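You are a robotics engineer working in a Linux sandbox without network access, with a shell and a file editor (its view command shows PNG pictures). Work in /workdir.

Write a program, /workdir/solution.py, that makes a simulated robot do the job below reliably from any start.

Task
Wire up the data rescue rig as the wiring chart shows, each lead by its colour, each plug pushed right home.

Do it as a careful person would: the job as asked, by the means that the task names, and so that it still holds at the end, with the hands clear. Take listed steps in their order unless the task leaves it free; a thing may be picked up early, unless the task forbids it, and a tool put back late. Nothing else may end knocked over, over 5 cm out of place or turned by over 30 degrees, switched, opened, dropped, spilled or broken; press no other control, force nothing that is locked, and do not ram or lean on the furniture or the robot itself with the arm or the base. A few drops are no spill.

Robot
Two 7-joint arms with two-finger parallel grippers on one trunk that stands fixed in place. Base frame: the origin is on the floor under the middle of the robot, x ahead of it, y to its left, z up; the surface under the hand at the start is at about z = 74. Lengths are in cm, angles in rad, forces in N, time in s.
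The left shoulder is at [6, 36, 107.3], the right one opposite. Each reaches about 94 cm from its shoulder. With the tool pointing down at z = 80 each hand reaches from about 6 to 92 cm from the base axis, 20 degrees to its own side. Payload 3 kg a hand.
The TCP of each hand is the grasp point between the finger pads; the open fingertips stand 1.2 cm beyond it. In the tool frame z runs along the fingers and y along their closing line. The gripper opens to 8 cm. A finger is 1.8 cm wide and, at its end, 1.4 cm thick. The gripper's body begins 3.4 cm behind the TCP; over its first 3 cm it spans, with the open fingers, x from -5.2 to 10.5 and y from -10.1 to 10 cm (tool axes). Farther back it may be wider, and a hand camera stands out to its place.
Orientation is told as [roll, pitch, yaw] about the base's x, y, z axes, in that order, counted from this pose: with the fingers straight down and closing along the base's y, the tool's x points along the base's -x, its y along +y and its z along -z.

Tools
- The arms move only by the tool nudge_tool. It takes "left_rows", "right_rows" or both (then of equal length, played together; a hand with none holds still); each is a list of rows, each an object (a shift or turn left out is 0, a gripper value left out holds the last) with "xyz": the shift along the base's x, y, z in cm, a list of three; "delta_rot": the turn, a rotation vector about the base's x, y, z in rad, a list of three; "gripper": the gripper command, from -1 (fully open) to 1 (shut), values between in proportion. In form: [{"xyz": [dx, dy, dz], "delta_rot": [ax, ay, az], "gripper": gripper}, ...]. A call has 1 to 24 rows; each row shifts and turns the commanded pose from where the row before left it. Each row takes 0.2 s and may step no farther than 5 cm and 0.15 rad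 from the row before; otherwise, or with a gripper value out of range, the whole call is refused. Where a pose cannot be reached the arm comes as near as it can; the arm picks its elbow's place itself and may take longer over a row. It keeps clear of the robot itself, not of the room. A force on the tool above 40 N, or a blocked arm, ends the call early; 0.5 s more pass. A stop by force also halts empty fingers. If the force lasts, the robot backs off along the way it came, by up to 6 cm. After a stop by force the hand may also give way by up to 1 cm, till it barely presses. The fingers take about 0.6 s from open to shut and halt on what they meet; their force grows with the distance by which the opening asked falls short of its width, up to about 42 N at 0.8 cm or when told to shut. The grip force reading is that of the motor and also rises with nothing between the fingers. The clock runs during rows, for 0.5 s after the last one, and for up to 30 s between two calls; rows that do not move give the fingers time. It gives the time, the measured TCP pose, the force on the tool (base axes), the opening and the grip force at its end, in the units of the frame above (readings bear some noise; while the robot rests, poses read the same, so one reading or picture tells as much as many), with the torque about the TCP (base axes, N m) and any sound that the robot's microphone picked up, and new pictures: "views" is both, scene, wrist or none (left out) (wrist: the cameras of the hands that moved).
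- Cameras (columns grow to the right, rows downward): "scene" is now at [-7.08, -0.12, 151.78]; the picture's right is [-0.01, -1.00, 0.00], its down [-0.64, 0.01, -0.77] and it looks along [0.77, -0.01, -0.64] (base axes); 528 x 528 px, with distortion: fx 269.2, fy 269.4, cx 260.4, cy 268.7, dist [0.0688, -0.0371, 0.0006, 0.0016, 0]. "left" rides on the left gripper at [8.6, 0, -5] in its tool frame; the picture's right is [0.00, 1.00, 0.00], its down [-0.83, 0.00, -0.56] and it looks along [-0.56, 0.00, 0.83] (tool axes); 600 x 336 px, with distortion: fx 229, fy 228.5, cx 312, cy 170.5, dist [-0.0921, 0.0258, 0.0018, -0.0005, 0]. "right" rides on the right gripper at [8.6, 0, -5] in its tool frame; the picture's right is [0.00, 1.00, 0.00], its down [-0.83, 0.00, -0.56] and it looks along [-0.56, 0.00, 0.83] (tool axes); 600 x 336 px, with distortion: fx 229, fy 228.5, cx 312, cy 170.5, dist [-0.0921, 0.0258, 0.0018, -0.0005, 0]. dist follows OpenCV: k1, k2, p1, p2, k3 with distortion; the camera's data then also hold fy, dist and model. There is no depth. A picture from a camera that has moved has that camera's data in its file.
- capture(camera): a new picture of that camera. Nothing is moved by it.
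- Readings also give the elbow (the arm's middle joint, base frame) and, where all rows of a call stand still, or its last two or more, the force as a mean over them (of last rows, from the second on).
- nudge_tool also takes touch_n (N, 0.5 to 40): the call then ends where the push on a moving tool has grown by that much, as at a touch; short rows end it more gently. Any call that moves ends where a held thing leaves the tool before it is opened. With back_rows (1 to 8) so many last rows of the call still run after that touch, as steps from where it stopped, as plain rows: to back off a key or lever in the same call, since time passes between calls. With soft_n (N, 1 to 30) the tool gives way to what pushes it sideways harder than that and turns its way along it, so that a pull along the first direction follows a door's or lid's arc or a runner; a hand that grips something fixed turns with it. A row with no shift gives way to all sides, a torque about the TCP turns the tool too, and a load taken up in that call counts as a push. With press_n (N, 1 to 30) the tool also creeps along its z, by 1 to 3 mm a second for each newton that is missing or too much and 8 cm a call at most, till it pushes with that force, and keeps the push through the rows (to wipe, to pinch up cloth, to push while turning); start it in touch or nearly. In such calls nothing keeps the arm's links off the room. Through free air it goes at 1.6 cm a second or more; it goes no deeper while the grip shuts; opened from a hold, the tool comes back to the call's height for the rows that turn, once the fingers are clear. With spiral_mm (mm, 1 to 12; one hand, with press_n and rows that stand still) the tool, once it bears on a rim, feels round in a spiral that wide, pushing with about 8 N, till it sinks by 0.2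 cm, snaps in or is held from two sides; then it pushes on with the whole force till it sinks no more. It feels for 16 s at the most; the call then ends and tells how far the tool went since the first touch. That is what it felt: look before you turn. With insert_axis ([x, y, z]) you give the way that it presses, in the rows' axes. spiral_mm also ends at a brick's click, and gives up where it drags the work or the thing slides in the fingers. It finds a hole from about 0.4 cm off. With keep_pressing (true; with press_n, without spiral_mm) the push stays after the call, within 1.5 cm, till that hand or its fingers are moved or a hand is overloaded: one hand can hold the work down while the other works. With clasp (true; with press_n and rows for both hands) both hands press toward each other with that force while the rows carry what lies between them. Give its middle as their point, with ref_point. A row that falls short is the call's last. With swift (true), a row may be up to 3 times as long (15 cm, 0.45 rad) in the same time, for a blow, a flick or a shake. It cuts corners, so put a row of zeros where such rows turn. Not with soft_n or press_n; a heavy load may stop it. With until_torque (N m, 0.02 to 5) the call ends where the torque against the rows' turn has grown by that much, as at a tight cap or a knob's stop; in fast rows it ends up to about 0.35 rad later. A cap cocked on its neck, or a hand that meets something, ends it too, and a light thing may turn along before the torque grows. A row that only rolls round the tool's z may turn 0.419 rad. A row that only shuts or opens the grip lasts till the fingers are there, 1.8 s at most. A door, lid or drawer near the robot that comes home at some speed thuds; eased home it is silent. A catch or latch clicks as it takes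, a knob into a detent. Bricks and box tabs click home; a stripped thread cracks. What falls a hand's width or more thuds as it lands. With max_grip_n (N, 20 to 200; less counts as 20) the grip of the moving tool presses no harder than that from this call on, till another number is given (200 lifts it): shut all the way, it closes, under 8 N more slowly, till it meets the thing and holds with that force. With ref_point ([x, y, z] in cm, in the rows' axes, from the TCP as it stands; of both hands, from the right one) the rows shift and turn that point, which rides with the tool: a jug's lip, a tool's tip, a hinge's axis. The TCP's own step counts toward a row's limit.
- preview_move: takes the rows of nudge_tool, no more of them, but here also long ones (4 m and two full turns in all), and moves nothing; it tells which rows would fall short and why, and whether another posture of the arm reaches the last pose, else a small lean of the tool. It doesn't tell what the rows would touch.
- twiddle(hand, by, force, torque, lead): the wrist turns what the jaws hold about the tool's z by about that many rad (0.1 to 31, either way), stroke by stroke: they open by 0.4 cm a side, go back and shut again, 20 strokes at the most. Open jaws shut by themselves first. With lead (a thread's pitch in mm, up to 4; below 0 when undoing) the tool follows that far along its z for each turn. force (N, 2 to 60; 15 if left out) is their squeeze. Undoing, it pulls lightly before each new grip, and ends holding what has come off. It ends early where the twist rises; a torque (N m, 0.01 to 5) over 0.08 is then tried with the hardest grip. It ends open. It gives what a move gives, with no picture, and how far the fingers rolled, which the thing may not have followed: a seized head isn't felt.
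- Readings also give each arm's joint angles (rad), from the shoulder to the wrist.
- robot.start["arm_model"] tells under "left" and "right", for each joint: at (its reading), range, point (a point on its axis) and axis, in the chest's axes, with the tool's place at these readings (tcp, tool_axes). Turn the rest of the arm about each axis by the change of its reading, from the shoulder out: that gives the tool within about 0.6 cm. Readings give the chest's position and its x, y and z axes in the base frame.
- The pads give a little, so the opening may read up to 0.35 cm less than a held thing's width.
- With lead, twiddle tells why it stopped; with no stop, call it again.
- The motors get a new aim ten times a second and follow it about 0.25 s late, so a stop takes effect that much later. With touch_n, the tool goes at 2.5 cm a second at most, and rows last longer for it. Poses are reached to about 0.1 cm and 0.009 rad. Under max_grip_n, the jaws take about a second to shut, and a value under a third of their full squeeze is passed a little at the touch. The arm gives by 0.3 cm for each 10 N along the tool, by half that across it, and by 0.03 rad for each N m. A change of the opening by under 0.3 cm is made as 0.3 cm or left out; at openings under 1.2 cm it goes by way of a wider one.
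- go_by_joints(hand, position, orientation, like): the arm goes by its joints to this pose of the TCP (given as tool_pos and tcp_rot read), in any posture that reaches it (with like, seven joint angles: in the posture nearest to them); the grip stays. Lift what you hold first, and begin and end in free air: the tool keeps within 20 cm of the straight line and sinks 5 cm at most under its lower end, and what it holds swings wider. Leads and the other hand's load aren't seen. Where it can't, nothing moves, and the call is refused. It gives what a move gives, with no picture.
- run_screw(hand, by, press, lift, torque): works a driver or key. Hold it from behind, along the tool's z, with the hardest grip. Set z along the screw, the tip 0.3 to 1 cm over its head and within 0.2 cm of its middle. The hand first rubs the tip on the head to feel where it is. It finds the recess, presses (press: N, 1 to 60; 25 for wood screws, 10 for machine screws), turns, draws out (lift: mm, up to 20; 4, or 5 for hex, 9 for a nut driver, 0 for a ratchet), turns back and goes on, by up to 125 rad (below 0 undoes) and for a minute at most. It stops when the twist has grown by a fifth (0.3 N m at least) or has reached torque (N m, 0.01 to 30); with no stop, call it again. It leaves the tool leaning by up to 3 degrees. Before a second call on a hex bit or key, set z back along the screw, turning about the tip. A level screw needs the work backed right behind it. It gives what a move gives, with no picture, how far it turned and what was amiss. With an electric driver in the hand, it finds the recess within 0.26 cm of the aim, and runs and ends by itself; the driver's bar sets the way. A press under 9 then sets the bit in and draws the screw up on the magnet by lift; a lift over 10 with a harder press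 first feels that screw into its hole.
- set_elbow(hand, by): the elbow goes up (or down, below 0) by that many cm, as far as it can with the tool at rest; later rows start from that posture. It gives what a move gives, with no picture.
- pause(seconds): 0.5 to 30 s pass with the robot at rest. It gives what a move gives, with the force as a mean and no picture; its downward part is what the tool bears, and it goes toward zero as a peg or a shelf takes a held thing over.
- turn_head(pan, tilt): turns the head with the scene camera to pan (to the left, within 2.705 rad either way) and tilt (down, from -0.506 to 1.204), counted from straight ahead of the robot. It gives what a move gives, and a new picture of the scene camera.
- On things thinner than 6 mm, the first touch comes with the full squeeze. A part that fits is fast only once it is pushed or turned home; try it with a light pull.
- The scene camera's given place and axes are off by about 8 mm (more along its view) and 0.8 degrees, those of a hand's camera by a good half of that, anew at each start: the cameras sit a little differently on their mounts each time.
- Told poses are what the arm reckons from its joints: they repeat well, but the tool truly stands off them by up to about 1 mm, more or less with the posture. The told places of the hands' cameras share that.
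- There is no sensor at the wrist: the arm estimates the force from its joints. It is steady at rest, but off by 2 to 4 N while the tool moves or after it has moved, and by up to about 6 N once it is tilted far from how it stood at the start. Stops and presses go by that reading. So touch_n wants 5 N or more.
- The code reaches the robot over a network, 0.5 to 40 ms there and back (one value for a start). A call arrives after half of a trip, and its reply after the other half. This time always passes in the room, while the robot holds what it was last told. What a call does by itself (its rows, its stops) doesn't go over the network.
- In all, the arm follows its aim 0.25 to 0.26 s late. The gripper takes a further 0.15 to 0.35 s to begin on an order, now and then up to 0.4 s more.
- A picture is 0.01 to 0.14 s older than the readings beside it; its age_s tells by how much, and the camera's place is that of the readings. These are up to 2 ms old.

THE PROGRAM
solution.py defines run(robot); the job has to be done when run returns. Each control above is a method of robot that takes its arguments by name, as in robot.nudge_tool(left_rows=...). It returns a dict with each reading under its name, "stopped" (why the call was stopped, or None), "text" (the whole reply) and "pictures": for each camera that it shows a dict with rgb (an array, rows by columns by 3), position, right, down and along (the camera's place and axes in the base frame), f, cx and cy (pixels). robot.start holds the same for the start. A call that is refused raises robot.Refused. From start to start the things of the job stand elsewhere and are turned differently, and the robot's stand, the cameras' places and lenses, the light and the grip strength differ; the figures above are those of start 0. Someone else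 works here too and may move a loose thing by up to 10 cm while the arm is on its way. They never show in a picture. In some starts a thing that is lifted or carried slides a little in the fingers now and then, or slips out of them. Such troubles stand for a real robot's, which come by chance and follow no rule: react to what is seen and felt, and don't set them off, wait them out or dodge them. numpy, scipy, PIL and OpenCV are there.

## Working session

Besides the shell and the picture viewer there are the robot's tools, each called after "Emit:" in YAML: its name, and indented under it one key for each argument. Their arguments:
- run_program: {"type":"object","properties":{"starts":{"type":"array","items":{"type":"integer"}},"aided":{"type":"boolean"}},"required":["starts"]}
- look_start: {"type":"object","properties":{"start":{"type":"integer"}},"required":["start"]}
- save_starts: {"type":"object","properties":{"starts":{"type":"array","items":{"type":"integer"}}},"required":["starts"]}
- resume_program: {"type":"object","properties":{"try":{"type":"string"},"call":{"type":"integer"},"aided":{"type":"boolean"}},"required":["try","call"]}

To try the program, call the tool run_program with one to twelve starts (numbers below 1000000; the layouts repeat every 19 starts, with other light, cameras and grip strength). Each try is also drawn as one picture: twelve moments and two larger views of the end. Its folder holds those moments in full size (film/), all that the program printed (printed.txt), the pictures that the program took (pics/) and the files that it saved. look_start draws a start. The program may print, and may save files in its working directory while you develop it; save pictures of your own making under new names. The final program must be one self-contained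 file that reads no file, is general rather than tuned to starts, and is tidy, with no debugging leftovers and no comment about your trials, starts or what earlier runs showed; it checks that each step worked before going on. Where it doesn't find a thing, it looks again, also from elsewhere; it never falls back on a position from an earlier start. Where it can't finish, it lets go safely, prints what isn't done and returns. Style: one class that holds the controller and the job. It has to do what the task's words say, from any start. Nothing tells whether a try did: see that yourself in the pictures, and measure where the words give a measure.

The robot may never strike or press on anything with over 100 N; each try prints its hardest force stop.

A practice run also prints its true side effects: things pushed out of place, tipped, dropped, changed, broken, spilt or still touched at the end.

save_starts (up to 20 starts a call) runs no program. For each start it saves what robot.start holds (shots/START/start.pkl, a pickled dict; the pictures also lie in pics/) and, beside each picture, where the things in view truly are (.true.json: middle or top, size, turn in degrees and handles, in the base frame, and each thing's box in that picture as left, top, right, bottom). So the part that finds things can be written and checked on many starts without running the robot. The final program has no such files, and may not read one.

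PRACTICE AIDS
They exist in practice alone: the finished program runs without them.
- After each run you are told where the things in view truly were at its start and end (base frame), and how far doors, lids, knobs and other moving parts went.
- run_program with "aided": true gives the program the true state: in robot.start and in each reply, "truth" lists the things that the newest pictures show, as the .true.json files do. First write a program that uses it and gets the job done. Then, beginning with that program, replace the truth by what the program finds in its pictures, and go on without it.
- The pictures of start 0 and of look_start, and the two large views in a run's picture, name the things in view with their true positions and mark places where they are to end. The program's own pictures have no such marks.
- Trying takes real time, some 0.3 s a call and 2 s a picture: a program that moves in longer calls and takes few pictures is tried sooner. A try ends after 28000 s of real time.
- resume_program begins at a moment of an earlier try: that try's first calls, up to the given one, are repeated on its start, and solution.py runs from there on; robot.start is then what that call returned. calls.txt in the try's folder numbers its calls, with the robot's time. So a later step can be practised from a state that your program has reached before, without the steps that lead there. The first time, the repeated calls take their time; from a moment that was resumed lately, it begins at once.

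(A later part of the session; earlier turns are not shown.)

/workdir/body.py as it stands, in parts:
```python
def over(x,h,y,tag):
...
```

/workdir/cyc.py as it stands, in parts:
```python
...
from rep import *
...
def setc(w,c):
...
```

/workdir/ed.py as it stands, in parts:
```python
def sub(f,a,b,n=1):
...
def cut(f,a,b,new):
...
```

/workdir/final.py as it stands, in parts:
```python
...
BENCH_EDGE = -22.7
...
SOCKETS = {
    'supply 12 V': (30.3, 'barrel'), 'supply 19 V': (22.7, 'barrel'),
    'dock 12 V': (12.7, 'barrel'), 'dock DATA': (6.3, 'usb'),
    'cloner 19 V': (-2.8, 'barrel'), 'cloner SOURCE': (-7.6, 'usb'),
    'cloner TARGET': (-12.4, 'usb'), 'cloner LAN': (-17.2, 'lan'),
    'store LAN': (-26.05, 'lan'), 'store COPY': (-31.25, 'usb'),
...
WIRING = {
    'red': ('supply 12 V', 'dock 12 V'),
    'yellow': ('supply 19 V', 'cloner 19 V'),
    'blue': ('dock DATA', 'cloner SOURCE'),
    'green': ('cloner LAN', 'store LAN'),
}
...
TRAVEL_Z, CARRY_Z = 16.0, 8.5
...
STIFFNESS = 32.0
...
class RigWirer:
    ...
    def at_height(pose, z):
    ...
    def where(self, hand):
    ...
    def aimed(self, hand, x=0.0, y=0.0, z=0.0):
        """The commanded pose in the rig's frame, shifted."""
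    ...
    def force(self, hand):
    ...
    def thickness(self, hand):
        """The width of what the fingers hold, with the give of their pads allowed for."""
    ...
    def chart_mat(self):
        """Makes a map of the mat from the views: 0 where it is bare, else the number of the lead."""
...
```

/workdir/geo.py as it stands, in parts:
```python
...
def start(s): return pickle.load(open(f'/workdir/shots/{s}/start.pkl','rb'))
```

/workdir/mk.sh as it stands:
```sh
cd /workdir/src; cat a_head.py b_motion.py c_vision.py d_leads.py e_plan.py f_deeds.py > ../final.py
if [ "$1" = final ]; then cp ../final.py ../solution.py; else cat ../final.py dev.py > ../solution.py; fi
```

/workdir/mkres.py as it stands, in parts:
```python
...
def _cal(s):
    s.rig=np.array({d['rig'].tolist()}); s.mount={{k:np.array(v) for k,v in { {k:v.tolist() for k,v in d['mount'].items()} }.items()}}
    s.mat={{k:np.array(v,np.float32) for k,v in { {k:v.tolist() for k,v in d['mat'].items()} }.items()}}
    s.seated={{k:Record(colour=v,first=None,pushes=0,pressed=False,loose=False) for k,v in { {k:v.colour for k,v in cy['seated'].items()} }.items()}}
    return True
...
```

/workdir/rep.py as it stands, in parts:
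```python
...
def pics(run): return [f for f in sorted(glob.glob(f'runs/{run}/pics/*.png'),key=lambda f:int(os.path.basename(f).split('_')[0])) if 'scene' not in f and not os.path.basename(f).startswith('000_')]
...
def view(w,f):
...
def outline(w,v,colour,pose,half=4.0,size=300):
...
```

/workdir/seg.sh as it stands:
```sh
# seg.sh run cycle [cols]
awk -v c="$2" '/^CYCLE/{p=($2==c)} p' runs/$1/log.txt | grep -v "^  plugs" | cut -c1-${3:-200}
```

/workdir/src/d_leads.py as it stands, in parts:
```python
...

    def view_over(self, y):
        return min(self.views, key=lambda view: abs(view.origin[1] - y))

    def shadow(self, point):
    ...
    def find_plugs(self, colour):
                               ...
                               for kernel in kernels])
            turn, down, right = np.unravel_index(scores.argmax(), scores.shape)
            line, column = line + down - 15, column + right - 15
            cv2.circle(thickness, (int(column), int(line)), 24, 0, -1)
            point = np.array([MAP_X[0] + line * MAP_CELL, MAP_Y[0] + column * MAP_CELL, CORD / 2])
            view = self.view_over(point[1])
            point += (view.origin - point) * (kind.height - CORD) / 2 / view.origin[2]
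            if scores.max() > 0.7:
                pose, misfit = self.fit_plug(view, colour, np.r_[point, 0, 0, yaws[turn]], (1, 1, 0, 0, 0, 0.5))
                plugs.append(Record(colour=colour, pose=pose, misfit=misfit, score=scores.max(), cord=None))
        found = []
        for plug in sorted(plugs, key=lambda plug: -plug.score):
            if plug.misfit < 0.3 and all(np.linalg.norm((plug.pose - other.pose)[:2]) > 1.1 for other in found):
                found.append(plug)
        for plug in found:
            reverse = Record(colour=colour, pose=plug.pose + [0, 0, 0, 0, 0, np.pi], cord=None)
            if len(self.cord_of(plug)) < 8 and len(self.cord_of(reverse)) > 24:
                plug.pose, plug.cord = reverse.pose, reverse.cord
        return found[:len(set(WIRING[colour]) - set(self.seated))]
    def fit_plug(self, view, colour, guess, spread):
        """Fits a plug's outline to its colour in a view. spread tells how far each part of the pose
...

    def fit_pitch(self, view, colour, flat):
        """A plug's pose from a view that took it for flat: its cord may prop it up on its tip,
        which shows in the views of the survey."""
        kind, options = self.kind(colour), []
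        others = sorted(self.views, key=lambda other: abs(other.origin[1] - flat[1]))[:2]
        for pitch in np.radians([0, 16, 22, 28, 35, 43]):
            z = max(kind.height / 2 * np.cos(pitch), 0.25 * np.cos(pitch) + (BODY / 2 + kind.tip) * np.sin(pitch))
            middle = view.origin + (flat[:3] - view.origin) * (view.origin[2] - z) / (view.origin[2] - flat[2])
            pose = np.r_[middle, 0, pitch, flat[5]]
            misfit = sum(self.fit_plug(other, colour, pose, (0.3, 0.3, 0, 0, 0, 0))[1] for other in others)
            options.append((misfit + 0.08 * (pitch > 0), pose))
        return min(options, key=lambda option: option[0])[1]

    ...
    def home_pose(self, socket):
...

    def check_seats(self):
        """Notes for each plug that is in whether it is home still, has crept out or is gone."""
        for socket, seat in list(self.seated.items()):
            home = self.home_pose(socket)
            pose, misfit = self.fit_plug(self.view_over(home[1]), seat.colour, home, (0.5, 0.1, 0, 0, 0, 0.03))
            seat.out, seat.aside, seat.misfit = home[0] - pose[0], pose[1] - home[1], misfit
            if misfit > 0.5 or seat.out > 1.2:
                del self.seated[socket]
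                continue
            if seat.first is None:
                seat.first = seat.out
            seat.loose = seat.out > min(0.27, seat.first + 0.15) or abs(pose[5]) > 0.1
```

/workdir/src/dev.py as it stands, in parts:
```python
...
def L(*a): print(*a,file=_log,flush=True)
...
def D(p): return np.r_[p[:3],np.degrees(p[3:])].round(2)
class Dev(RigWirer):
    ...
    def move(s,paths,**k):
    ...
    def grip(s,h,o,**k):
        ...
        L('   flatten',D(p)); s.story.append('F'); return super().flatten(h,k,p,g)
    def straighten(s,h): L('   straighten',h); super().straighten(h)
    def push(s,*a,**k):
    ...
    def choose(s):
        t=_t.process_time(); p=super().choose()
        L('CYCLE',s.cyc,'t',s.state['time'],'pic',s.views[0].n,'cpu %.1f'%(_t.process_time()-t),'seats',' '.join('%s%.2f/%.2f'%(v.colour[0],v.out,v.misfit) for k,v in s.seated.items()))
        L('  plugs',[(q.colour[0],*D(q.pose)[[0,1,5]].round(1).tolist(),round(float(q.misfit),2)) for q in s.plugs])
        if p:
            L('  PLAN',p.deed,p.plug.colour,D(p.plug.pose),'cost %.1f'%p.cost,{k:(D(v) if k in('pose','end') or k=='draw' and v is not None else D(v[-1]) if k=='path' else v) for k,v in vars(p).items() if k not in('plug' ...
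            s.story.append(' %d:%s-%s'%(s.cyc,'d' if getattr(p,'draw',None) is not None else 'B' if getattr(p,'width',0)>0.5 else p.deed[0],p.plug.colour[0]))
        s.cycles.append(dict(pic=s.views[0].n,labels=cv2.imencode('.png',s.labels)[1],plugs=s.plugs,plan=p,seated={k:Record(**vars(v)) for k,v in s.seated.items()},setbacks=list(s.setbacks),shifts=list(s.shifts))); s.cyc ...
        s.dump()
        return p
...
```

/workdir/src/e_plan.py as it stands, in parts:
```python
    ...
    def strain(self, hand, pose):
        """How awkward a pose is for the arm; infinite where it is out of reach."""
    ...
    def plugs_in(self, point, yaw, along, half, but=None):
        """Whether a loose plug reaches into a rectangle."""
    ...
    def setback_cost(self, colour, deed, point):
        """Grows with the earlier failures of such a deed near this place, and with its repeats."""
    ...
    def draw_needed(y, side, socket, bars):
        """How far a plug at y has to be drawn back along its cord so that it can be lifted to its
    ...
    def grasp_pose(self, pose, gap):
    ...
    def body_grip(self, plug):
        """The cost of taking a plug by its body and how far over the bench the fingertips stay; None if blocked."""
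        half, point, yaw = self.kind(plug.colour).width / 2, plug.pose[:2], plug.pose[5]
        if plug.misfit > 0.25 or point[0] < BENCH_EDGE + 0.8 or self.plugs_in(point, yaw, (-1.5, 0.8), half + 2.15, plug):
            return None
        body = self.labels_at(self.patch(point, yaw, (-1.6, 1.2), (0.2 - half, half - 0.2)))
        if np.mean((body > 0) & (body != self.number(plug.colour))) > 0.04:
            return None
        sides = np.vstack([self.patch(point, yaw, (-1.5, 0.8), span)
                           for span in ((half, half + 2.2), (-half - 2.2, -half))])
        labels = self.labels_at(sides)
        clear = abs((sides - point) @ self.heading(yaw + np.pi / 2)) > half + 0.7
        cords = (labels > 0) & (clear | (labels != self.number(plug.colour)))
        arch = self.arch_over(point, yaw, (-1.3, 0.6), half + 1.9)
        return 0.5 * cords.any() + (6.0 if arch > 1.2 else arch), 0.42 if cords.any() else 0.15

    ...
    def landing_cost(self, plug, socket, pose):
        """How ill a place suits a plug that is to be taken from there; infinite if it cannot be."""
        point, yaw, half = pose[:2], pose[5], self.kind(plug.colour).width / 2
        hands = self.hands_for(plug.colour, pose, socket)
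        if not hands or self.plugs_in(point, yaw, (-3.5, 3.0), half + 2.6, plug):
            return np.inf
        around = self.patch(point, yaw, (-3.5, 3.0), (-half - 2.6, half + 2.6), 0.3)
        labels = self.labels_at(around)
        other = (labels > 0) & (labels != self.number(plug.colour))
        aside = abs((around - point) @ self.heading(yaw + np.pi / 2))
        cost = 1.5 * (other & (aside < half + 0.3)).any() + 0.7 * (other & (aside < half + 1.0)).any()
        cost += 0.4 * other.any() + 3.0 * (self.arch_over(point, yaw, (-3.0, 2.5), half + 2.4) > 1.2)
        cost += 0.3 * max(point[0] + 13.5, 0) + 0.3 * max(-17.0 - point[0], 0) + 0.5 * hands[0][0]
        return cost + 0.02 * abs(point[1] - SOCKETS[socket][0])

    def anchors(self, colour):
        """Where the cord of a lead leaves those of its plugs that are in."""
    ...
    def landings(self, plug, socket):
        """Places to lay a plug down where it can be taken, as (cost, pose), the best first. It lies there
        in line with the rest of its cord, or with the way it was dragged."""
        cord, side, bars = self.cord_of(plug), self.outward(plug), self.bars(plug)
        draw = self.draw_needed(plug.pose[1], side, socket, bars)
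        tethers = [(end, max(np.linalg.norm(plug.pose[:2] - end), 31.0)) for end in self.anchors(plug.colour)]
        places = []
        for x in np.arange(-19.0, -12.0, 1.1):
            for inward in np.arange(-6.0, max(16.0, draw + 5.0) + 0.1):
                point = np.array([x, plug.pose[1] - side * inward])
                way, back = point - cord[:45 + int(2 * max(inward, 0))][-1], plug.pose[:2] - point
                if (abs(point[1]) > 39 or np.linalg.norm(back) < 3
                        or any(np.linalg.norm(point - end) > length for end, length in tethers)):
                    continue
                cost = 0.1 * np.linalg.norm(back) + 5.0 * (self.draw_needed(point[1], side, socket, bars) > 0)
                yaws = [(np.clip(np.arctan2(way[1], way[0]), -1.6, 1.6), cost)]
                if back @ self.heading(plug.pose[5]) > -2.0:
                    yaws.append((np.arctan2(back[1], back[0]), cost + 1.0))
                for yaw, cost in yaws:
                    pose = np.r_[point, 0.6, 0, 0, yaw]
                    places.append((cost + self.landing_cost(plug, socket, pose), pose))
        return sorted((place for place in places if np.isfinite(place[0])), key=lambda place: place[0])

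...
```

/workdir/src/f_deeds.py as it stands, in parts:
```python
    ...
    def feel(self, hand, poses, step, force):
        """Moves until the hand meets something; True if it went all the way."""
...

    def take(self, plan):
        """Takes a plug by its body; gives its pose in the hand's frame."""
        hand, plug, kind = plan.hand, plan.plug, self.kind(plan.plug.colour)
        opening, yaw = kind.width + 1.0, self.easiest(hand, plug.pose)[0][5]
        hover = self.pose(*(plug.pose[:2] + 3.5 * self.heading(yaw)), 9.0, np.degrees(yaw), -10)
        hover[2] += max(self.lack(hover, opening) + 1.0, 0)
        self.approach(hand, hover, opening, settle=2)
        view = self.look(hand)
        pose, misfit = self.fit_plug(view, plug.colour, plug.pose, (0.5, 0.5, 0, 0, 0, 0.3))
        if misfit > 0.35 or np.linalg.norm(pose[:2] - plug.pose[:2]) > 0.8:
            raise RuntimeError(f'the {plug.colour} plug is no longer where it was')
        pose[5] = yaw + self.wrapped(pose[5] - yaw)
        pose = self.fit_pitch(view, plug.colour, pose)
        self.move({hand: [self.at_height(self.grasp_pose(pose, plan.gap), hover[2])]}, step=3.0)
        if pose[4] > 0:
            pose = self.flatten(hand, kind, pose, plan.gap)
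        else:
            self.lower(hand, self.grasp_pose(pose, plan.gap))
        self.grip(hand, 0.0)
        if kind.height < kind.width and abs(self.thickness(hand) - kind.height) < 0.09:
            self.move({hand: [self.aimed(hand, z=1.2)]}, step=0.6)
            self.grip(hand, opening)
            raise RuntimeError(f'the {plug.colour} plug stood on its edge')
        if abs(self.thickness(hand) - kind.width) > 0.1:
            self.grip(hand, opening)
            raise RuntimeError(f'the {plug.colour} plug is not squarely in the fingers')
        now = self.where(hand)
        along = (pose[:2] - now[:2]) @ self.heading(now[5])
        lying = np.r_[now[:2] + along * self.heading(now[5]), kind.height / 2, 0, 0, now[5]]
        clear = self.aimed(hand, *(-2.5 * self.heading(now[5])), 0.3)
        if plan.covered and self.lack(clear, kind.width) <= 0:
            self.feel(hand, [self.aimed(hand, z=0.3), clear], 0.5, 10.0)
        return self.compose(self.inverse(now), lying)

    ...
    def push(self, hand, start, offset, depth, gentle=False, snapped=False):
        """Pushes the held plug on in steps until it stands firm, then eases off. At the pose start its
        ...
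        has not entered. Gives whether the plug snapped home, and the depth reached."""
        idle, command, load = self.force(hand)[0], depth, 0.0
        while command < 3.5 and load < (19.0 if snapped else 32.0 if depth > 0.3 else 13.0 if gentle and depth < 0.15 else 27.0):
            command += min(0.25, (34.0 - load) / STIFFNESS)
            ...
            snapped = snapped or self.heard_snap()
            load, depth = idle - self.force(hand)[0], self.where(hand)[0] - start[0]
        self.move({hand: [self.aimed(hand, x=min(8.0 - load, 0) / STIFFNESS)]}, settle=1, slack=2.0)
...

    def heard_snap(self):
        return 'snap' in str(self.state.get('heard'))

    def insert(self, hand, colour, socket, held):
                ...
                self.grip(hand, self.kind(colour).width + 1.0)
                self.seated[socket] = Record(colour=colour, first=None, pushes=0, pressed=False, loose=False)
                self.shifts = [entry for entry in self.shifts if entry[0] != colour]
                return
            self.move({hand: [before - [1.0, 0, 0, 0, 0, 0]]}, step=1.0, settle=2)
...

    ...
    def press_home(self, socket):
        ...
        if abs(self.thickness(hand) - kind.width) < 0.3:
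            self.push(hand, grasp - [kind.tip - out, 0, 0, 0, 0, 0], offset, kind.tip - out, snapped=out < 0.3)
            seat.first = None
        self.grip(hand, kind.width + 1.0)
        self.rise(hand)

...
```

```bash
cd /workdir && cp -r src src_025 && cat ed.py && cat > e1.py <<'EOF'
from ed import *
# on-edge plugs are found too
sub('d_leads.py',"""                pose, misfit = self.fit_plug(view, colour, np.r_[point, 0, 0, yaws[turn]], (1, 1, 0, 0, 0, 0.5))
                plugs.append(Record(colour=colour, pose=pose, misfit=misfit, score=scores.max(), cord=None))
""","""                pose, misfit = self.fit_lying(view, colour, np.r_[point, 0, 0, yaws[turn]])
                plugs.append(Record(colour=colour, pose=pose, misfit=misfit, score=scores.max(), cord=None))
""")
sub('d_leads.py',"""    def fit_pitch(self""","""    def fit_lying(self, view, colour, guess):
        \"\"\"Fits a plug that lies on the mat: flat, or else on its edge.\"\"\"
        kind, spread = self.kind(colour), (1, 1, 0, 0, 0, 0.5)
        flat = self.fit_plug(view, colour, guess, spread)
        if flat[1] < 0.2 or kind.width == kind.height:
            return flat
        on_edge = self.fit_plug(view, colour, np.r_[guess[:2], kind.width / 2, np.pi / 2, guess[4:]], spread)
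        return on_edge if on_edge[1] < 0.7 * flat[1] else flat

    def fit_pitch(self""")
cut('d_leads.py',"    def check_seats(self):","            if seat.first is None:",'''    def fit_seated(self, view, colour, socket):
        """How far a plug in a socket is off its home pose, and the misfit of its outline."""
        pose, misfit = self.fit_plug(view, colour, self.home_pose(socket), (0.5, 0.1, 0, 0, 0, 0.03))
        return pose - self.home_pose(socket), misfit

    def note_seated(self, colour, socket, snapped):
        self.seated[socket] = Record(colour=colour, snapped=snapped, first=None, pushes=0, pressed=False, loose=False)
        self.shifts = [entry for entry in self.shifts if entry[0] != colour]

    def check_seats(self):
        """Notes plugs that were left in their sockets, and for each plug that is in whether it is
        home still, has crept out or is gone."""
        for colour, sockets in WIRING.items():
            for socket in set(sockets) - set(self.seated):
                fits = (self.fit_seated(view, colour, socket) for view in self.views_near(SOCKETS[socket][0])[:2])
                if all(misfit < 0.35 and error[0] > -0.9 for error, misfit in fits):
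                    self.note_seated(colour, socket, snapped=False)
        for socket, seat in list(self.seated.items()):
            error, misfit = self.fit_seated(self.view_over(SOCKETS[socket][0]), seat.colour, socket)
            seat.out, seat.aside = -error[0], error[1]
            if misfit > 0.5 or seat.out > 1.2:
                del self.seated[socket]
                continue
''')
sub('d_leads.py',"""            seat.loose = seat.out > min(0.27, seat.first + 0.15) or abs(pose[5]) > 0.1""",
"""            seat.loose = seat.out > min(0.27, seat.first + 0.15) or abs(error[5]) > 0.1 or not seat.snapped""")
sub('d_leads.py',"""    def view_over(self, y):
        return min(self.views, key=lambda view: abs(view.origin[1] - y))
""","""    def views_near(self, y):
        return sorted(self.views, key=lambda view: abs(view.origin[1] - y))

    def view_over(self, y):
        return self.views_near(y)[0]
""")
sub('d_leads.py',"""        others = sorted(self.views, key=lambda other: abs(other.origin[1] - flat[1]))[:2]
""","""        others = self.views_near(flat[1])[:2]
""")
sub('e_plan.py',"""        cost += 0.3 * max(point[0] + 13.5, 0) + 0.3 * max(-17.0 - point[0], 0) + 0.5 * hands[0][0]
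        return cost + 0.02 * abs(point[1] - SOCKETS[socket][0])
""","""        return cost + 0.5 * hands[0][0] + 0.02 * abs(point[1] - SOCKETS[socket][0])

    def facing_place(self, hand, plug, socket):
        \"\"\"A free place before its socket where a plug can lie facing the devices, or None.\"\"\"
        places = []
        for x in np.arange(-16.0, -8.0):
            for y in SOCKETS[socket][0] + np.arange(-6.0, 6.1):
                for yaw in (-20.0, 0.0, 20.0):
                    pose = self.pose(x, y, 0.6, yaw)
                    cost = self.landing_cost(plug, socket, pose) + self.strain(hand, pose) + 0.1 * abs(x + 10.0)
                    cost += sum(0.3 * max(8.0 - abs(y - anchor[1]), 0) for anchor in self.anchors(plug.colour))
                    places.append((cost + 0.01 * abs(yaw) + self.setback_cost(plug.colour, 'grasp', pose[:2]), pose))
        cost, pose = min(places, key=lambda place: place[0])
        return pose if np.isfinite(cost) else None
""")
sub('e_plan.py',"""                cost = 0.1 * np.linalg.norm(back) + 5.0 * (self.draw_needed(point[1], side, socket, bars) > 0)
""","""                cost = 0.1 * np.linalg.norm(back) + 5.0 * (self.draw_needed(point[1], side, socket, bars) > 0)
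                cost += 0.3 * max(x + 13.5, -17.0 - x, 0)
""")
cut('f_deeds.py',"        if kind.height < kind.width and abs(self.thickness","        now = self.where(hand)\n        along",'''        if abs(self.thickness(hand) - kind.width) > 0.1:
            if self.thickness(hand) > kind.height - 0.1:
                self.lay_afresh(plan)
            self.grip(hand, opening + 0.3)
            raise RuntimeError(f'the {plug.colour} plug was not squarely in the fingers')
''')
sub('f_deeds.py',"""        pose = self.fit_pitch(view, plug.colour, pose)
""","""        if pose[3] == 0:
            pose = self.fit_pitch(view, plug.colour, pose)
""")
sub('f_deeds.py',"""    def take(self, plan):""","""    def lay_afresh(self, plan):
        \"\"\"Lays the held plug down facing the devices: a cord in a wide loop no longer twists it over.\"\"\"
        hand, place = plan.hand, self.facing_place(plan.hand, plan.plug, plan.socket)
        if place is not None:
            goal = self.grasp_pose(place, plan.gap + 0.5)
            self.feel(hand, [self.at_height(pose, CARRY_Z) for pose in (self.aimed(hand), goal)], 2.0, 14.0)
            self.feel(hand, [self.at_height(self.aimed(hand), goal[2])], 1.5, 10.0)

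    def take(self, plan):""")
sub('f_deeds.py',"""                self.seated[socket] = Record(colour=colour, first=None, pushes=0, pressed=False, loose=False)
                self.shifts = [entry for entry in self.shifts if entry[0] != colour]
""","""                self.note_seated(colour, socket, snapped=True)
""")
cut('f_deeds.py',"        idle, command, load = self.force(hand)[0], depth, 0.0","    def heard_snap",'''        idle, command, load = self.force(hand), depth, 0.0
        while command < 3.5:
            limit = 19.0 if snapped else 32.0 if depth > 0.3 else 13.0 if gentle and depth < 0.15 else 27.0
            if load >= limit:
                break
            command += min(0.25, (34.0 - load) / STIFFNESS)
            try:
                self.move({hand: [start + offset + [command, 0, 0, 0, 0, 0]]}, settle=1, slack=2.0)
            except RuntimeError:
                return snapped or self.heard_snap(), self.where(hand)[0] - start[0]
            snapped = snapped or self.heard_snap()
            load, depth = idle[0] - self.force(hand)[0], self.where(hand)[0] - start[0]
        self.move({hand: [self.aimed(hand, x=min(8.0 - load, 0) / STIFFNESS)]}, settle=1, slack=2.0)
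        return snapped or self.heard_snap(), depth

''')
sub('f_deeds.py',"idle, command, load = self.force(hand), depth, 0.0","idle, command, load = self.force(hand)[0], depth, 0.0")
sub('f_deeds.py',"load, depth = idle[0] - self.force","load, depth = idle - self.force")
sub('f_deeds.py',"""            self.push(hand, grasp - [kind.tip - out, 0, 0, 0, 0, 0], offset, kind.tip - out, snapped=out < 0.3)
            seat.first = None
""","""            depth = kind.tip - out
            self.push(hand, grasp - [depth, 0, 0, 0, 0, 0], offset, depth, snapped=seat.snapped and out < 0.3)
            seat.first, seat.snapped = None, True
""")
sub('dev.py',"'%s%.2f/%.2f'%(v.colour[0],v.out,v.misfit)","'%s%.2f'%(v.colour[0],v.out)")
sub('dev.py',"    def straighten(","    def lay_afresh(s,p):\n        L('   afresh',s.thickness(p.hand)); s.story.append('L%.2f'%s.thickness(p.hand)); return super().lay_afresh(p)\n    def note_seated(s,c,k,snapped):\n        if not snapped: L('   adopt',k); s.story.append(' adopt')\n        return super().note_seated(c,k,snapped)\n    def straighten(")
sub('dev.py',"*D(q.pose)[[0,1,5]].round(1).tolist()","*D(q.pose)[[0,1,5,3]].round(1).tolist()")
EOF
python3 e1.py && sed -i "s/Record(colour=v,first=None/Record(colour=v,snapped=True,first=None/" mkres.py && bash mk.sh && cat t22.py rep.py | head -90
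```

```text
def sub(f,a,b,n=1):
    s=open('/workdir/src/'+f).read(); assert s.count(a)>=1,(f,a); open('/workdir/src/'+f,'w').write(s.replace(a,b) if n==0 else s.replace(a,b,n))
def cut(f,a,b,new):
    s=open('/workdir/src/'+f).read(); i=s.index(a); j=s.index(b,i) if b else len(s); open('/workdir/src/'+f,'w').write(s[:i]+new+s[j:])
from cyc import *
import old_final as O, time, copy
def desc(p): return 'None' if p is None else '%s-%s(%.0f,%.0f)%s %.1f'%('d' if getattr(p,'draw',None) is not None else p.deed[0],p.plug.colour[0],*p.plug.pose[:2],'@(%.0f,%.0f)'%tuple(p.point)+('>(%.0f,%.0f)'%tuple(p.path[-1][:2]) if p.deed=='carry' else '') if p.deed!='grasp' else '',p.cost)
n=m=0
for run in sys.argv[1:]:
    w,d=load(run); F=pics(run)
    for i,c in enumerate(d['cycles']):
        if run=='014_start40' and 13<i<37 or c['plan'] is None: continue
        setc(w,c); w.views=[view(w,f) for f in F[c['pic']:c['pic']+4]]; t=time.time(); w.chart_mat(); p=w.choose(); n+=1
        q=c['plan']
        if p is None or p.deed!=q.deed or np.linalg.norm(p.point-q.point)>2 or p.deed=='carry' and np.linalg.norm(p.path[-1][:2]-q.path[-1][:2])>2 or (getattr(p,'draw',None) is None)!=(getattr(q,'draw',None) is None): m+=1; print(run[9:],i,desc(q),'->',desc(p),'%.1fs'%(time.time()-t),flush=True)
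print(n,m)
import glob,json,cv2,numpy as np,os,sys,pickle
from types import SimpleNamespace as R
import final as S
from geo import start
from montage import montage
np.set_printoptions(precision=3,suppress=True,linewidth=170)
def pic(f):
    p=json.load(open(f[:-4]+'.json')); p['rgb']=np.ascontiguousarray(cv2.imread(f)[:,:,::-1]); h='left' if 'left' in os.path.basename(f) else 'right'
    return R(hand=h,picture=p,rgb=p['rgb'],shares=None,file=f)
def pics(run): return [f for f in sorted(glob.glob(f'runs/{run}/pics/*.png'),key=lambda f:int(os.path.basename(f).split('_')[0])) if 'scene' not in f and not os.path.basename(f).startswith('000_')]
def wirer(run):
    w=S.RigWirer(R(start=start(0))); F=pics(run)
    w.rig=w.find_rig([pic(f) for f in F[:2]]); V=[pic(f) for f in F[2:10]]; assert w.fit_rig(V)
    return w,F,V
def view(w,f):
    v=pic(f); return w.place(v,w.rig,w.mount[v.hand])
PAL=np.array([(70,70,70),(0,0,255),(0,220,255),(255,120,0),(0,200,0)],np.uint8)
def px(p): return (int((S.MAP_Y[1]-p[1])/S.MAP_CELL),int((S.MAP_X[1]-p[0])/S.MAP_CELL))
def drawmap(w):
    im=np.ascontiguousarray(PAL[w.labels][::-1,::-1])
    for lo,hi,_,_ in S.DEVICES: cv2.rectangle(im,px((0,lo)),px((9,hi)),(200,200,200))
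    cv2.line(im,px((S.BENCH_EDGE,-50)),px((S.BENCH_EDGE,50)),(150,150,150))
    for p in w.plugs:
        cv2.arrowedLine(im,px(p.pose[:2]),px(p.pose[:2]+3*w.heading(p.pose[5])),(255,255,255),1)
    return im
def outline(w,v,colour,pose,half=4.0,size=300):
    k=w.kind(colour); sg=np.stack(np.meshgrid(*[(-0.5,0.5)]*3),-1).reshape(-1,3)
    c=w.project(v,pose[:3]); sc=v.picture['f']/((pose[:3]-v.origin)@v.axes[2]); z=size/(2*half*sc)
    M=np.array([[z,0,size/2-z*c[0]],[0,z,size/2-z*c[1]]]); im=cv2.warpAffine(np.ascontiguousarray(v.rgb[:,:,::-1]),M,(size,size),flags=cv2.INTER_CUBIC)
    for B in (sg*(S.BODY,k.width,k.height),sg*(S.RELIEF,0.6,0.5)-((S.BODY+S.RELIEF)/2,0,0)):
        q=(w.project(v,pose[:3]+B@w.axes(pose).T)-c)*z+size/2
        cv2.polylines(im,[cv2.convexHull((q*16).astype(np.int32))],True,(255,255,255),1,cv2.LINE_AA,4)
    return im
def drawplan(w,im,p):
    if p is None: return im
    def hand(pose,o,c):
        for sd in(-1,1):
            q=[pose[:2]+a*w.heading(pose[5])+sd*b*w.heading(pose[5]+np.pi/2) for a,b in((-.9,o/2),(.9,o/2),(.9,o/2+1.4),(-.9,o/2+1.4))]
            cv2.polylines(im,[np.array([px(k) for k in q])],True,c,1)
    if p.deed=='grasp': hand(w.grasp_pose(p.plug.pose,0),w.kind(p.plug.colour).width+1,(255,255,255)); cv2.line(im,px(p.point),px((0,S.SOCKETS[p.socket][0])),(160,160,160))
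    if getattr(p,'draw',None) is not None: cv2.arrowedLine(im,px(p.point),px(p.draw),(255,0,255),1)
    if p.deed=='carry': hand(p.pose,p.opening,(255,255,255)); hand(p.path[-1],0.4,(255,0,255))
    if p.deed=='rake': hand(p.pose,0,(255,255,255)); hand(p.end,0,(255,0,255))
    return im
```

```bash
cd /workdir && cat > t28.py <<'EOF'
from cyc import *
import time
for run in sys.argv[1:]:
    w,d=load(run); F=pics(run); out=[]; t=time.time()
    for i,c in list(enumerate(d['cycles']))[:24]:
        setc(w,c); old=dict(c['seated'])
        for v in w.seated.values(): v.snapped=True
        w.views=[view(w,f) for f in F[c['pic']:c['pic']+4]]; w.chart_mat()
        for k in set(w.seated)-set(old): out.append(f'{i}:adopt {k}')
        for p in w.plugs:
            if p.pose[3]: out.append('%d:edge-%s%.2f'%(i,p.colour[0],p.misfit))
        if len(w.plugs)+len(w.seated)!=8: out.append(f'{i}:n={len(w.plugs)+len(w.seated)}')
    print(run,' '.join(out),'%.1fs'%((time.time()-t)/(i+1)),flush=True)
EOF
(python3 t28.py 025_start77 025_start78 025_start85 025_start89 025_start76 > o1.txt 2>&1 &
python3 t28.py 025_start93 025_start80 025_start113 025_start81 025_start79 > o2.txt 2>&1; wait); cat o1.txt o2.txt
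```

```text
025_start77 11:edge-b0.23 12:edge-b0.16 13:edge-b0.22 14:edge-b0.16 15:edge-b0.22 16:edge-b0.21 17:edge-b0.21 18:edge-b0.22 19:edge-b0.21 20:edge-b0.20 21:edge-b0.21 22:edge-b0.22 23:edge-b0.21 1.5s
025_start78  1.4s
025_start85 0:n=7 1.4s
025_start89  1.7s
025_start76  1.5s
025_start93 5:edge-b0.13 6:edge-b0.12 7:edge-b0.13 8:edge-b0.12 9:edge-b0.17 10:edge-b0.20 11:edge-b0.19 12:edge-b0.13 13:edge-b0.13 14:adopt store LAN 15:adopt store LAN 16:adopt store LAN 17:adopt store LAN 18:adopt store LAN 19:adopt store LAN 20:adopt store LAN 21:adopt store LAN 22:adopt store LAN 23:adopt store LAN 1.4s
025_start80  1.4s
025_start113 7:n=6 8:n=6 1.6s
025_start81  1.5s
025_start79  1.5s
```

```bash
cd /workdir && cat > e1.py <<'EOF'
from ed import *
cut('d_leads.py',"    def fit_lying(","    def fit_pitch(",'''    def fit_lying(self, view, colour, guess):
        """Fits a plug that lies on the mat: flat, or else twisted up on its edge by its cord."""
        kind, spread = self.kind(colour), (1, 1, 0, 0, 0, 0.5)
        flat = self.fit_plug(view, colour, guess, spread)
        if flat[1] < 0.2:
            return flat
        rolled = min((self.fit_plug(view, colour, np.r_[guess[:2], kind.width / 2, roll, guess[4:]], spread)
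                      for roll in np.radians([65, 90, 115])), key=lambda fit: fit[1])
        return rolled if rolled[1] < 0.6 * flat[1] else flat

''')
EOF
python3 e1.py && bash mk.sh && (python3 t28.py 025_start77 025_start113 > o1.txt 2>&1 &
python3 t28.py 025_start93 025_start80 > o2.txt 2>&1; wait); cat o1.txt o2.txt | cut -c1-260; python3 mkres.py 025_start77 11 5
```

```text
025_start77 11:n=7 12:edge-b0.16 13:edge-b0.22 14:edge-b0.16 15:n=7 16:edge-b0.21 17:edge-b0.21 18:n=7 19:edge-b0.21 20:edge-b0.20 21:edge-b0.21 22:edge-b0.22 23:edge-b0.21 1.7s
025_start113 7:edge-r0.19 7:n=7 8:edge-r0.18 8:n=7 1.8s
025_start93 5:edge-b0.13 6:edge-b0.12 7:edge-b0.13 8:edge-b0.12 9:edge-b0.17 10:edge-b0.20 11:edge-b0.19 12:edge-b0.13 13:edge-b0.13 14:adopt store LAN 15:adopt store LAN 16:adopt store LAN 17:adopt store LAN 18:adopt store LAN 19:adopt store LAN 20:adopt stor
025_start80  1.5s
['290 451.4 s nudge_tool', '291 453.1 s nudge_tool', '292 456.2 s nudge_tool', '293 456.2 s capture', '294 456.2 s capture', '295 458.7 s nudge_tool', '296 458.7 s capture', '297 458.7 s capture']
```

```bash
cd /workdir && python3 cyc.py 025_start113 3 18 && cp v/cyc.png v/c113.png && python3 cyc.py 025_start78 5 20
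```

```text
(no output)
```

View /workdir/v/c113.png

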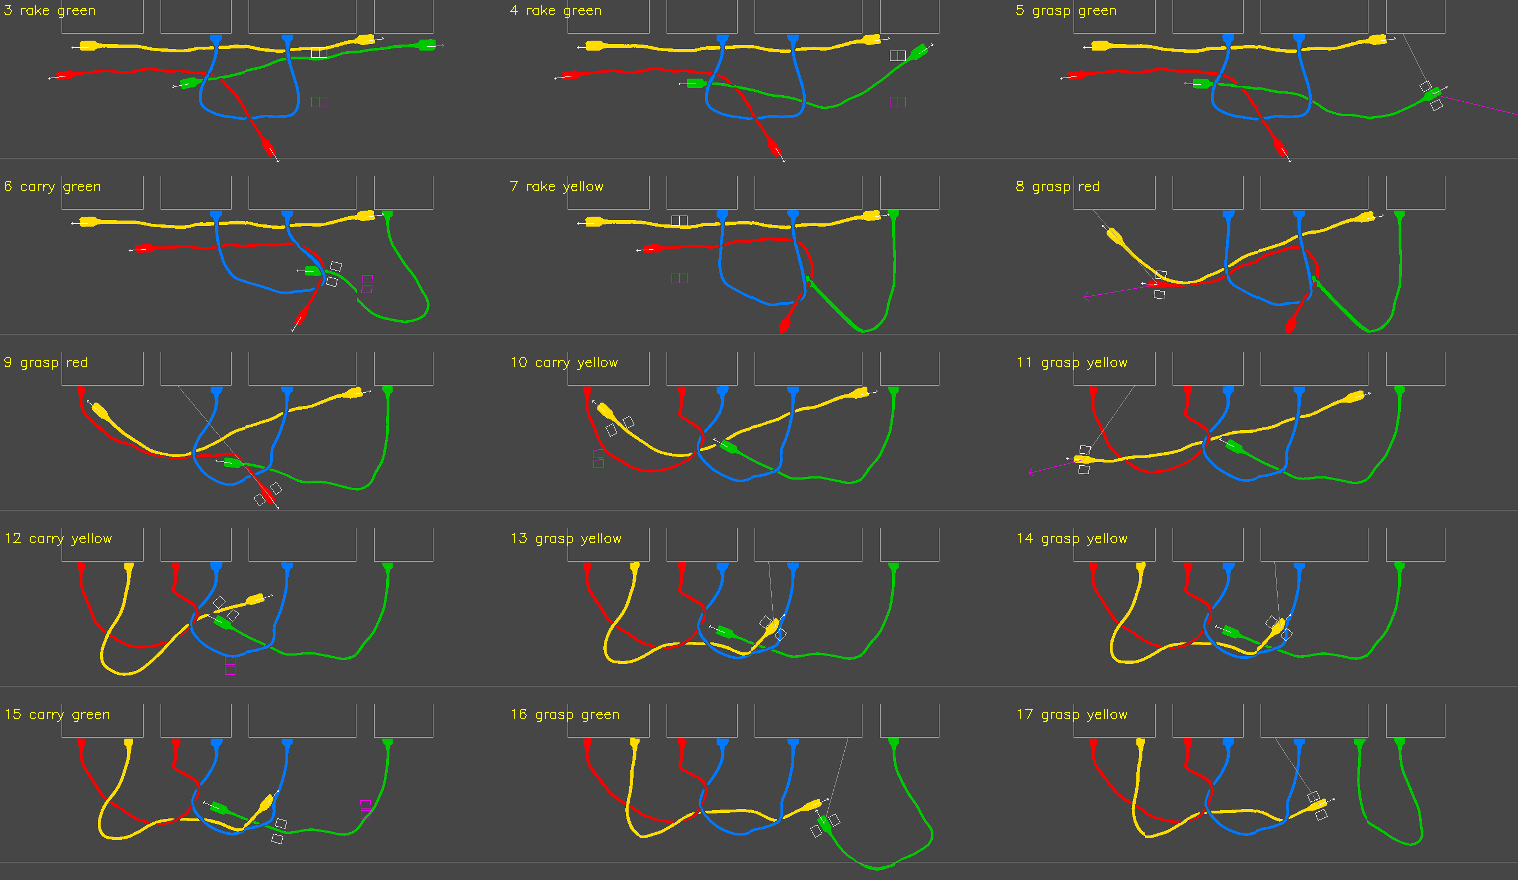

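View /workdir/v/cyc.png

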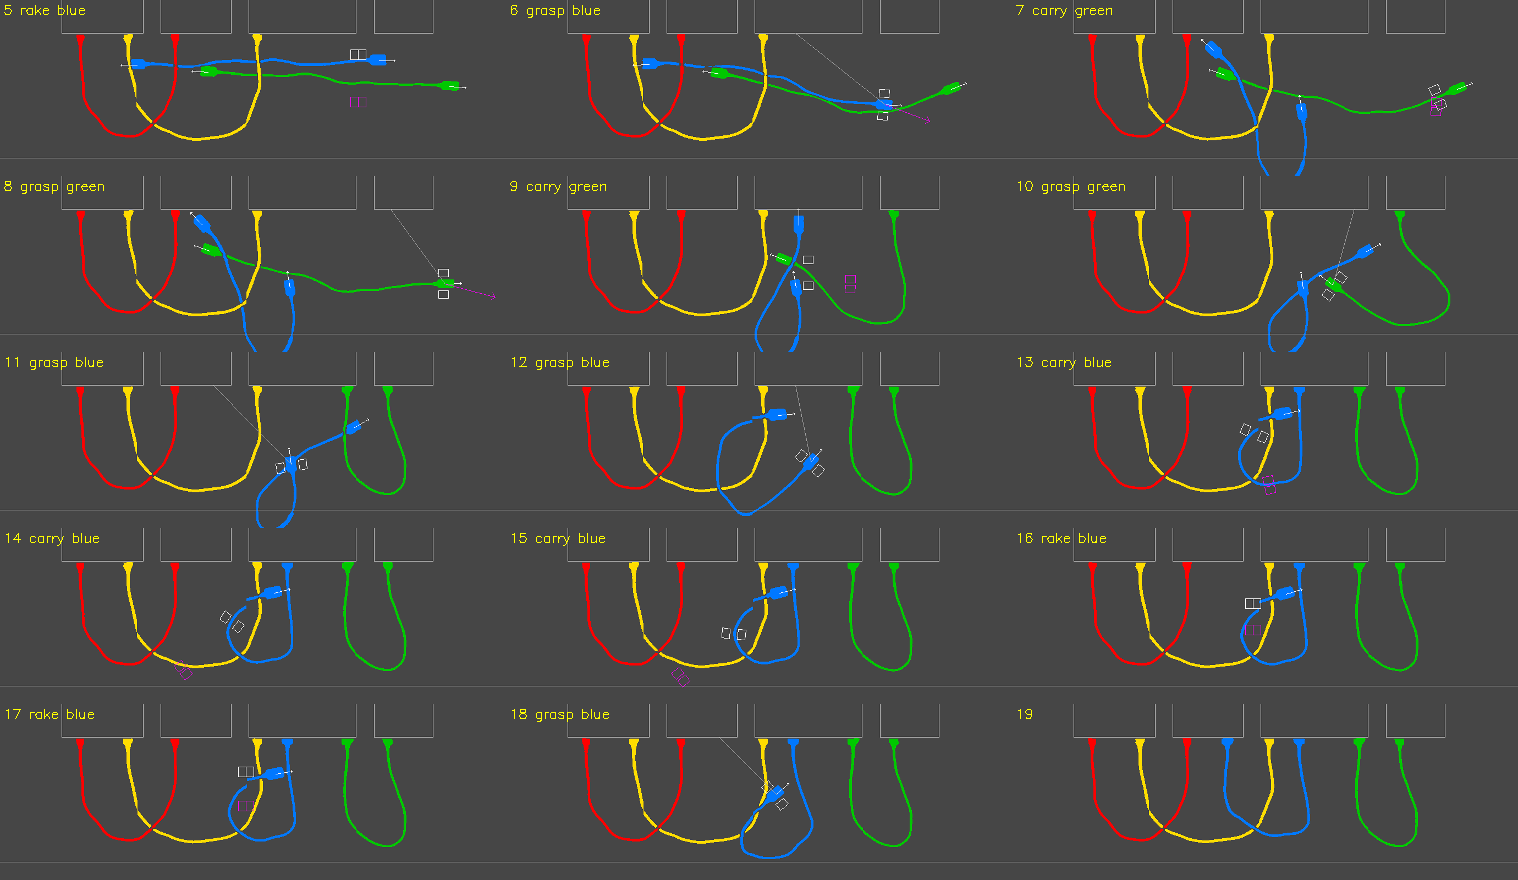

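```bash
cd /workdir && cat > e1.py <<'EOF'
from ed import *
cut('d_leads.py',"    def fit_lying(","    def fit_pitch(",'''    def fit_lying(self, view, colour, guess):
        """Fits a plug that lies on the mat: flat, or else twisted up on its edge by its cord."""
        kind, spread = self.kind(colour), (1, 1, 0, 0, 0, 0.5)
        flat = self.fit_plug(view, colour, guess, spread)
        if flat[1] < 0.2 or kind.width == kind.height:
            return flat
        on_edge = self.fit_plug(view, colour, np.r_[guess[:2], kind.width / 2, np.pi / 2, guess[4:]], spread)
        return on_edge if on_edge[1] < 0.7 * flat[1] else flat

''')
sub('e_plan.py',"""        if plug.misfit > 0.25 or point[0] < BENCH_EDGE + 0.8 or self.plugs_in(point, yaw, (-1.5, 0.8), half + 2.15, plug):
            return None
""","""        if plug.misfit > (0.3 if plug.pose[3] else 0.25) or point[0] < BENCH_EDGE + 0.8:
            return None
        if self.plugs_in(point, yaw, (-1.5, 0.8), half + 2.15, plug):
            return None
""")
EOF
python3 e1.py && bash mk.sh && python3 mkres.py 025_start93 6 5; python3 mkres.py 025_start85 10 5; python3 mkres.py 025_start80 12 5;  python3 mkres.py 025_start77 11 5
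```

```text
['186 288.1 s nudge_tool', '187 289.9 s nudge_tool', '188 293.2 s nudge_tool', '189 293.2 s capture', '190 293.3 s capture', '191 295.1 s nudge_tool', '192 295.1 s capture', '193 295.1 s capture']
['272 439.3 s nudge_tool', '273 440.8 s nudge_tool', '274 444.3 s nudge_tool', '275 444.3 s capture', '276 444.4 s capture', '277 446.2 s nudge_tool']
['289 479.6 s nudge_tool', '290 480.5 s nudge_tool', '291 482.2 s nudge_tool', '292 485.4 s nudge_tool', '293 485.4 s capture', '294 485.4 s capture', '295 487.1 s nudge_tool', '296 487.1 s capture', '297 487.1 s capture']
['290 451.4 s nudge_tool', '291 453.1 s nudge_tool', '292 456.2 s nudge_tool', '293 456.2 s capture', '294 456.2 s capture', '295 458.7 s nudge_tool', '296 458.7 s capture', '297 458.7 s capture']
```

Emit:
resume_program:
  try: "025_start77"
  call: 297

```text
start 77: the program ran to its end; ended at 597 s after 83 calls; force stops 0; side effects: none; picture: runs/028_start77/film.png
truly, at the start (base frame, cm): red lead middle [58.9, 4.9, 74.3]; red plug middle [59.6, 26.4, 74.6], turned -11.0 degrees; red plug middle [59.7, -16.6, 74.6], turned 171.0 degrees; yellow lead middle [53.4, 10.0, 74.3]; yellow plug middle [56.4, 35.3, 74.6], turned -7.0 degrees; yellow plug middle [50.5, -15.4, 74.6], turned 173.0 degrees; blue lead middle [65.4, 5.6, 74.2]; blue plug middle [65.4, 27.6, 74.5], turned 0.0 degrees; blue plug middle [65.4, -16.4, 74.5], turned 180.0 degrees; green lead middle [55.2, -7.1, 74.4]; green plug middle [61.4, 13.2, 74.7], turned -38.0 degrees; green plug middle [54.8, -29.0, 74.6], turned 172.0 degrees; lithium cell middle [61.5, -54.7, 75.3], turned -90.0 degrees; lithium cell middle [66.7, -54.7, 75.3], turned 90.0 degrees; lithium cell middle [71.9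, -54.7, 75.3], turned -90.0 degrees; screen cleaner middle [58.3, 49.7, 79.6], turned -90.0 degrees
truly, at the end (base frame, cm): red lead middle [56.2, 22.1, 75.3]; red plug middle [67.2, 30.3, 77.2], turned -90.0 degrees; red plug middle [67.2, 12.7, 77.1], turned -90.0 degrees; yellow lead middle [55.2, 9.5, 75.4]; yellow plug middle [67.2, 22.7, 77.2], turned -90.0 degrees; yellow plug middle [67.2, -2.8, 77.2], turned -90.0 degrees; blue lead middle [53.5, -5.7, 75.4]; blue plug middle [54.3, 10.6, 75.0], turned 61.0 degrees; blue plug middle [67.2, -7.6, 77.2], turned -90.0 degrees; green lead middle [56.6, -19.5, 76.2]; green plug middle [67.4, -17.1, 77.2], turned -90.0 degrees; green plug middle [67.4, -26.1, 77.2], turned -90.0 degrees; soft brush middle [55.0, 56.3, 79.9], turned -90.0 degrees; screen cleaner middle [58.3, 49.7, 79.6], turned -90.0 degrees; swab tube middle [61.6, 56.3, 79.7], turned -90.0 degrees; cleaning pen middle [64.9, 49.7, 80.3], turned -90.0 degrees
Trying again: the blue plug was not squarely in the fingers
Trying again: the blue plug was not squarely in the fingers
Trying again: the blue plug was not squarely in the fingers
Trying again: the blue plug was not squarely in the fingers
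Not done: blue into dock DATA
 0:g-bL1.02! 1:g-bL1.02! 2:g-bL1.02! 3:g-bL1.02! 4:c-b
```

```bash
cd /workdir && python3 cyc.py 028_start77 && bash seg.sh 028_start77 0 170; bash seg.sh 028_start77 1 170 | tail -7
```

```text
CYCLE 0 t 461.5 pic 0 cpu 0.0 seats g0.00 g-0.01 y-0.11 y-0.05 r-0.05 r-0.09 b-0.12
  PLAN grasp blue [-13.08   8.53   0.85  90.     0.    81.34] cost 1.5 {'socket': 'dock DATA', 'hand': 'right', 'gap': 0.15, 'draw': None, 'covered': np.False_}
     465.9 left [-31.43  56.96  30.1   -0.11  -0.11  -0.2 ] lag [-0.03  0.01 -0.1 ] F [ 1. -0.  0.] 7.99 [ 0.2 -0.7 -0.7  2.6 -0.5  1.1 -0.2]  
     469.4 right [-12.54  12.05   9.03   0.    10.03  81.27] lag [-0.02 -0.05 -0.03] F [2. 2. 2.] 2.69 [ 0.6  0.8  0.2  1.4 -0.3  1.  -0.5]  
   fit pic 4 blue guess [-13.08   8.53   0.85  90.     0.    81.34] -> [-13.18   8.55   0.85  90.     0.    80.46] 0.17
     470.6 right [-13.21   8.23   9.07  -0.29  -6.19  80.7 ] lag [-0.02 -0.02 -0.07] F [ 2.  3. -2.] 2.69 [ 0.5  0.7  0.3  1.8 -0.2  0.6 -0.6]  
     471.7 right [-13.24   8.26   4.06  -0.17  -6.07  80.7 ] lag [ 0.01 -0.05 -0.02] F [2. 1. 0.] 2.69 [ 0.5  0.8  0.3  1.8 -0.2  0.5 -0.6]  
     474.2 right [-13.17   8.2    1.46  -0.17  -6.07  80.7 ] lag [-0.05 -0.04 -0.04] F [2. 1. 1.] 2.69 [ 0.5  0.8  0.2  1.8 -0.2  0.5 -0.6]  
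     grip right 0.95 28.6  
   afresh 1.0215
     481.0 right [-10.37   3.4    8.54  -0.11  -5.9    0.49] lag [ 0.02 -0.1  -0.04] F [ 0.  3. -1.] 0.95 [ 0.8  0.6 -0.1  1.9 -0.   0.6  0.7]  
     484.1 right [-10.35   3.33   2.01  -0.11  -5.9    0.08] lag [-0.   -0.03 -0.07] F [2. 1. 0.] 0.95 [ 0.7  0.8 -0.1  1.8 -0.   0.5  0.7]  
     grip right 3.03 0.0  
  TROUBLE the blue plug was not squarely in the fingers
     486.9 right [-10.37   3.33  16.07  -0.11  -5.9    0.08] lag [ 0.02 -0.03 -0.07] F [ 0.  1. -1.] 3.03 [ 0.8  0.5 -0.1  1.9 -0.   0.7  0.7]  
     grip left 0.95 29.8  
   afresh 1.0245
     508.0 left [-10.42   6.35   8.55   0.    -5.9    0.08] lag [ 0.07 -0.05 -0.05] F [ 1.  1. -1.] 0.95 [ 1.   0.6 -0.4  2.1  0.4  0.5  0.3]  
     511.1 left [-10.39   6.41   2.03   0.    -5.9    0.08] lag [ 0.04 -0.11 -0.09] F [0. 2. 1.] 0.95 [ 0.9  0.7 -0.3  2.   0.4  0.4  0.2]  
     grip left 3.03 0.0  
  TROUBLE the blue plug was not squarely in the fingers
     514.1 left [-10.37   6.42  16.04   0.    -5.9    0.08] lag [ 0.02 -0.12 -0.04] F [1. 1. 1.] 3.03 [ 1.1  0.4 -0.5  2.1  0.3  0.6  0.4]  
```

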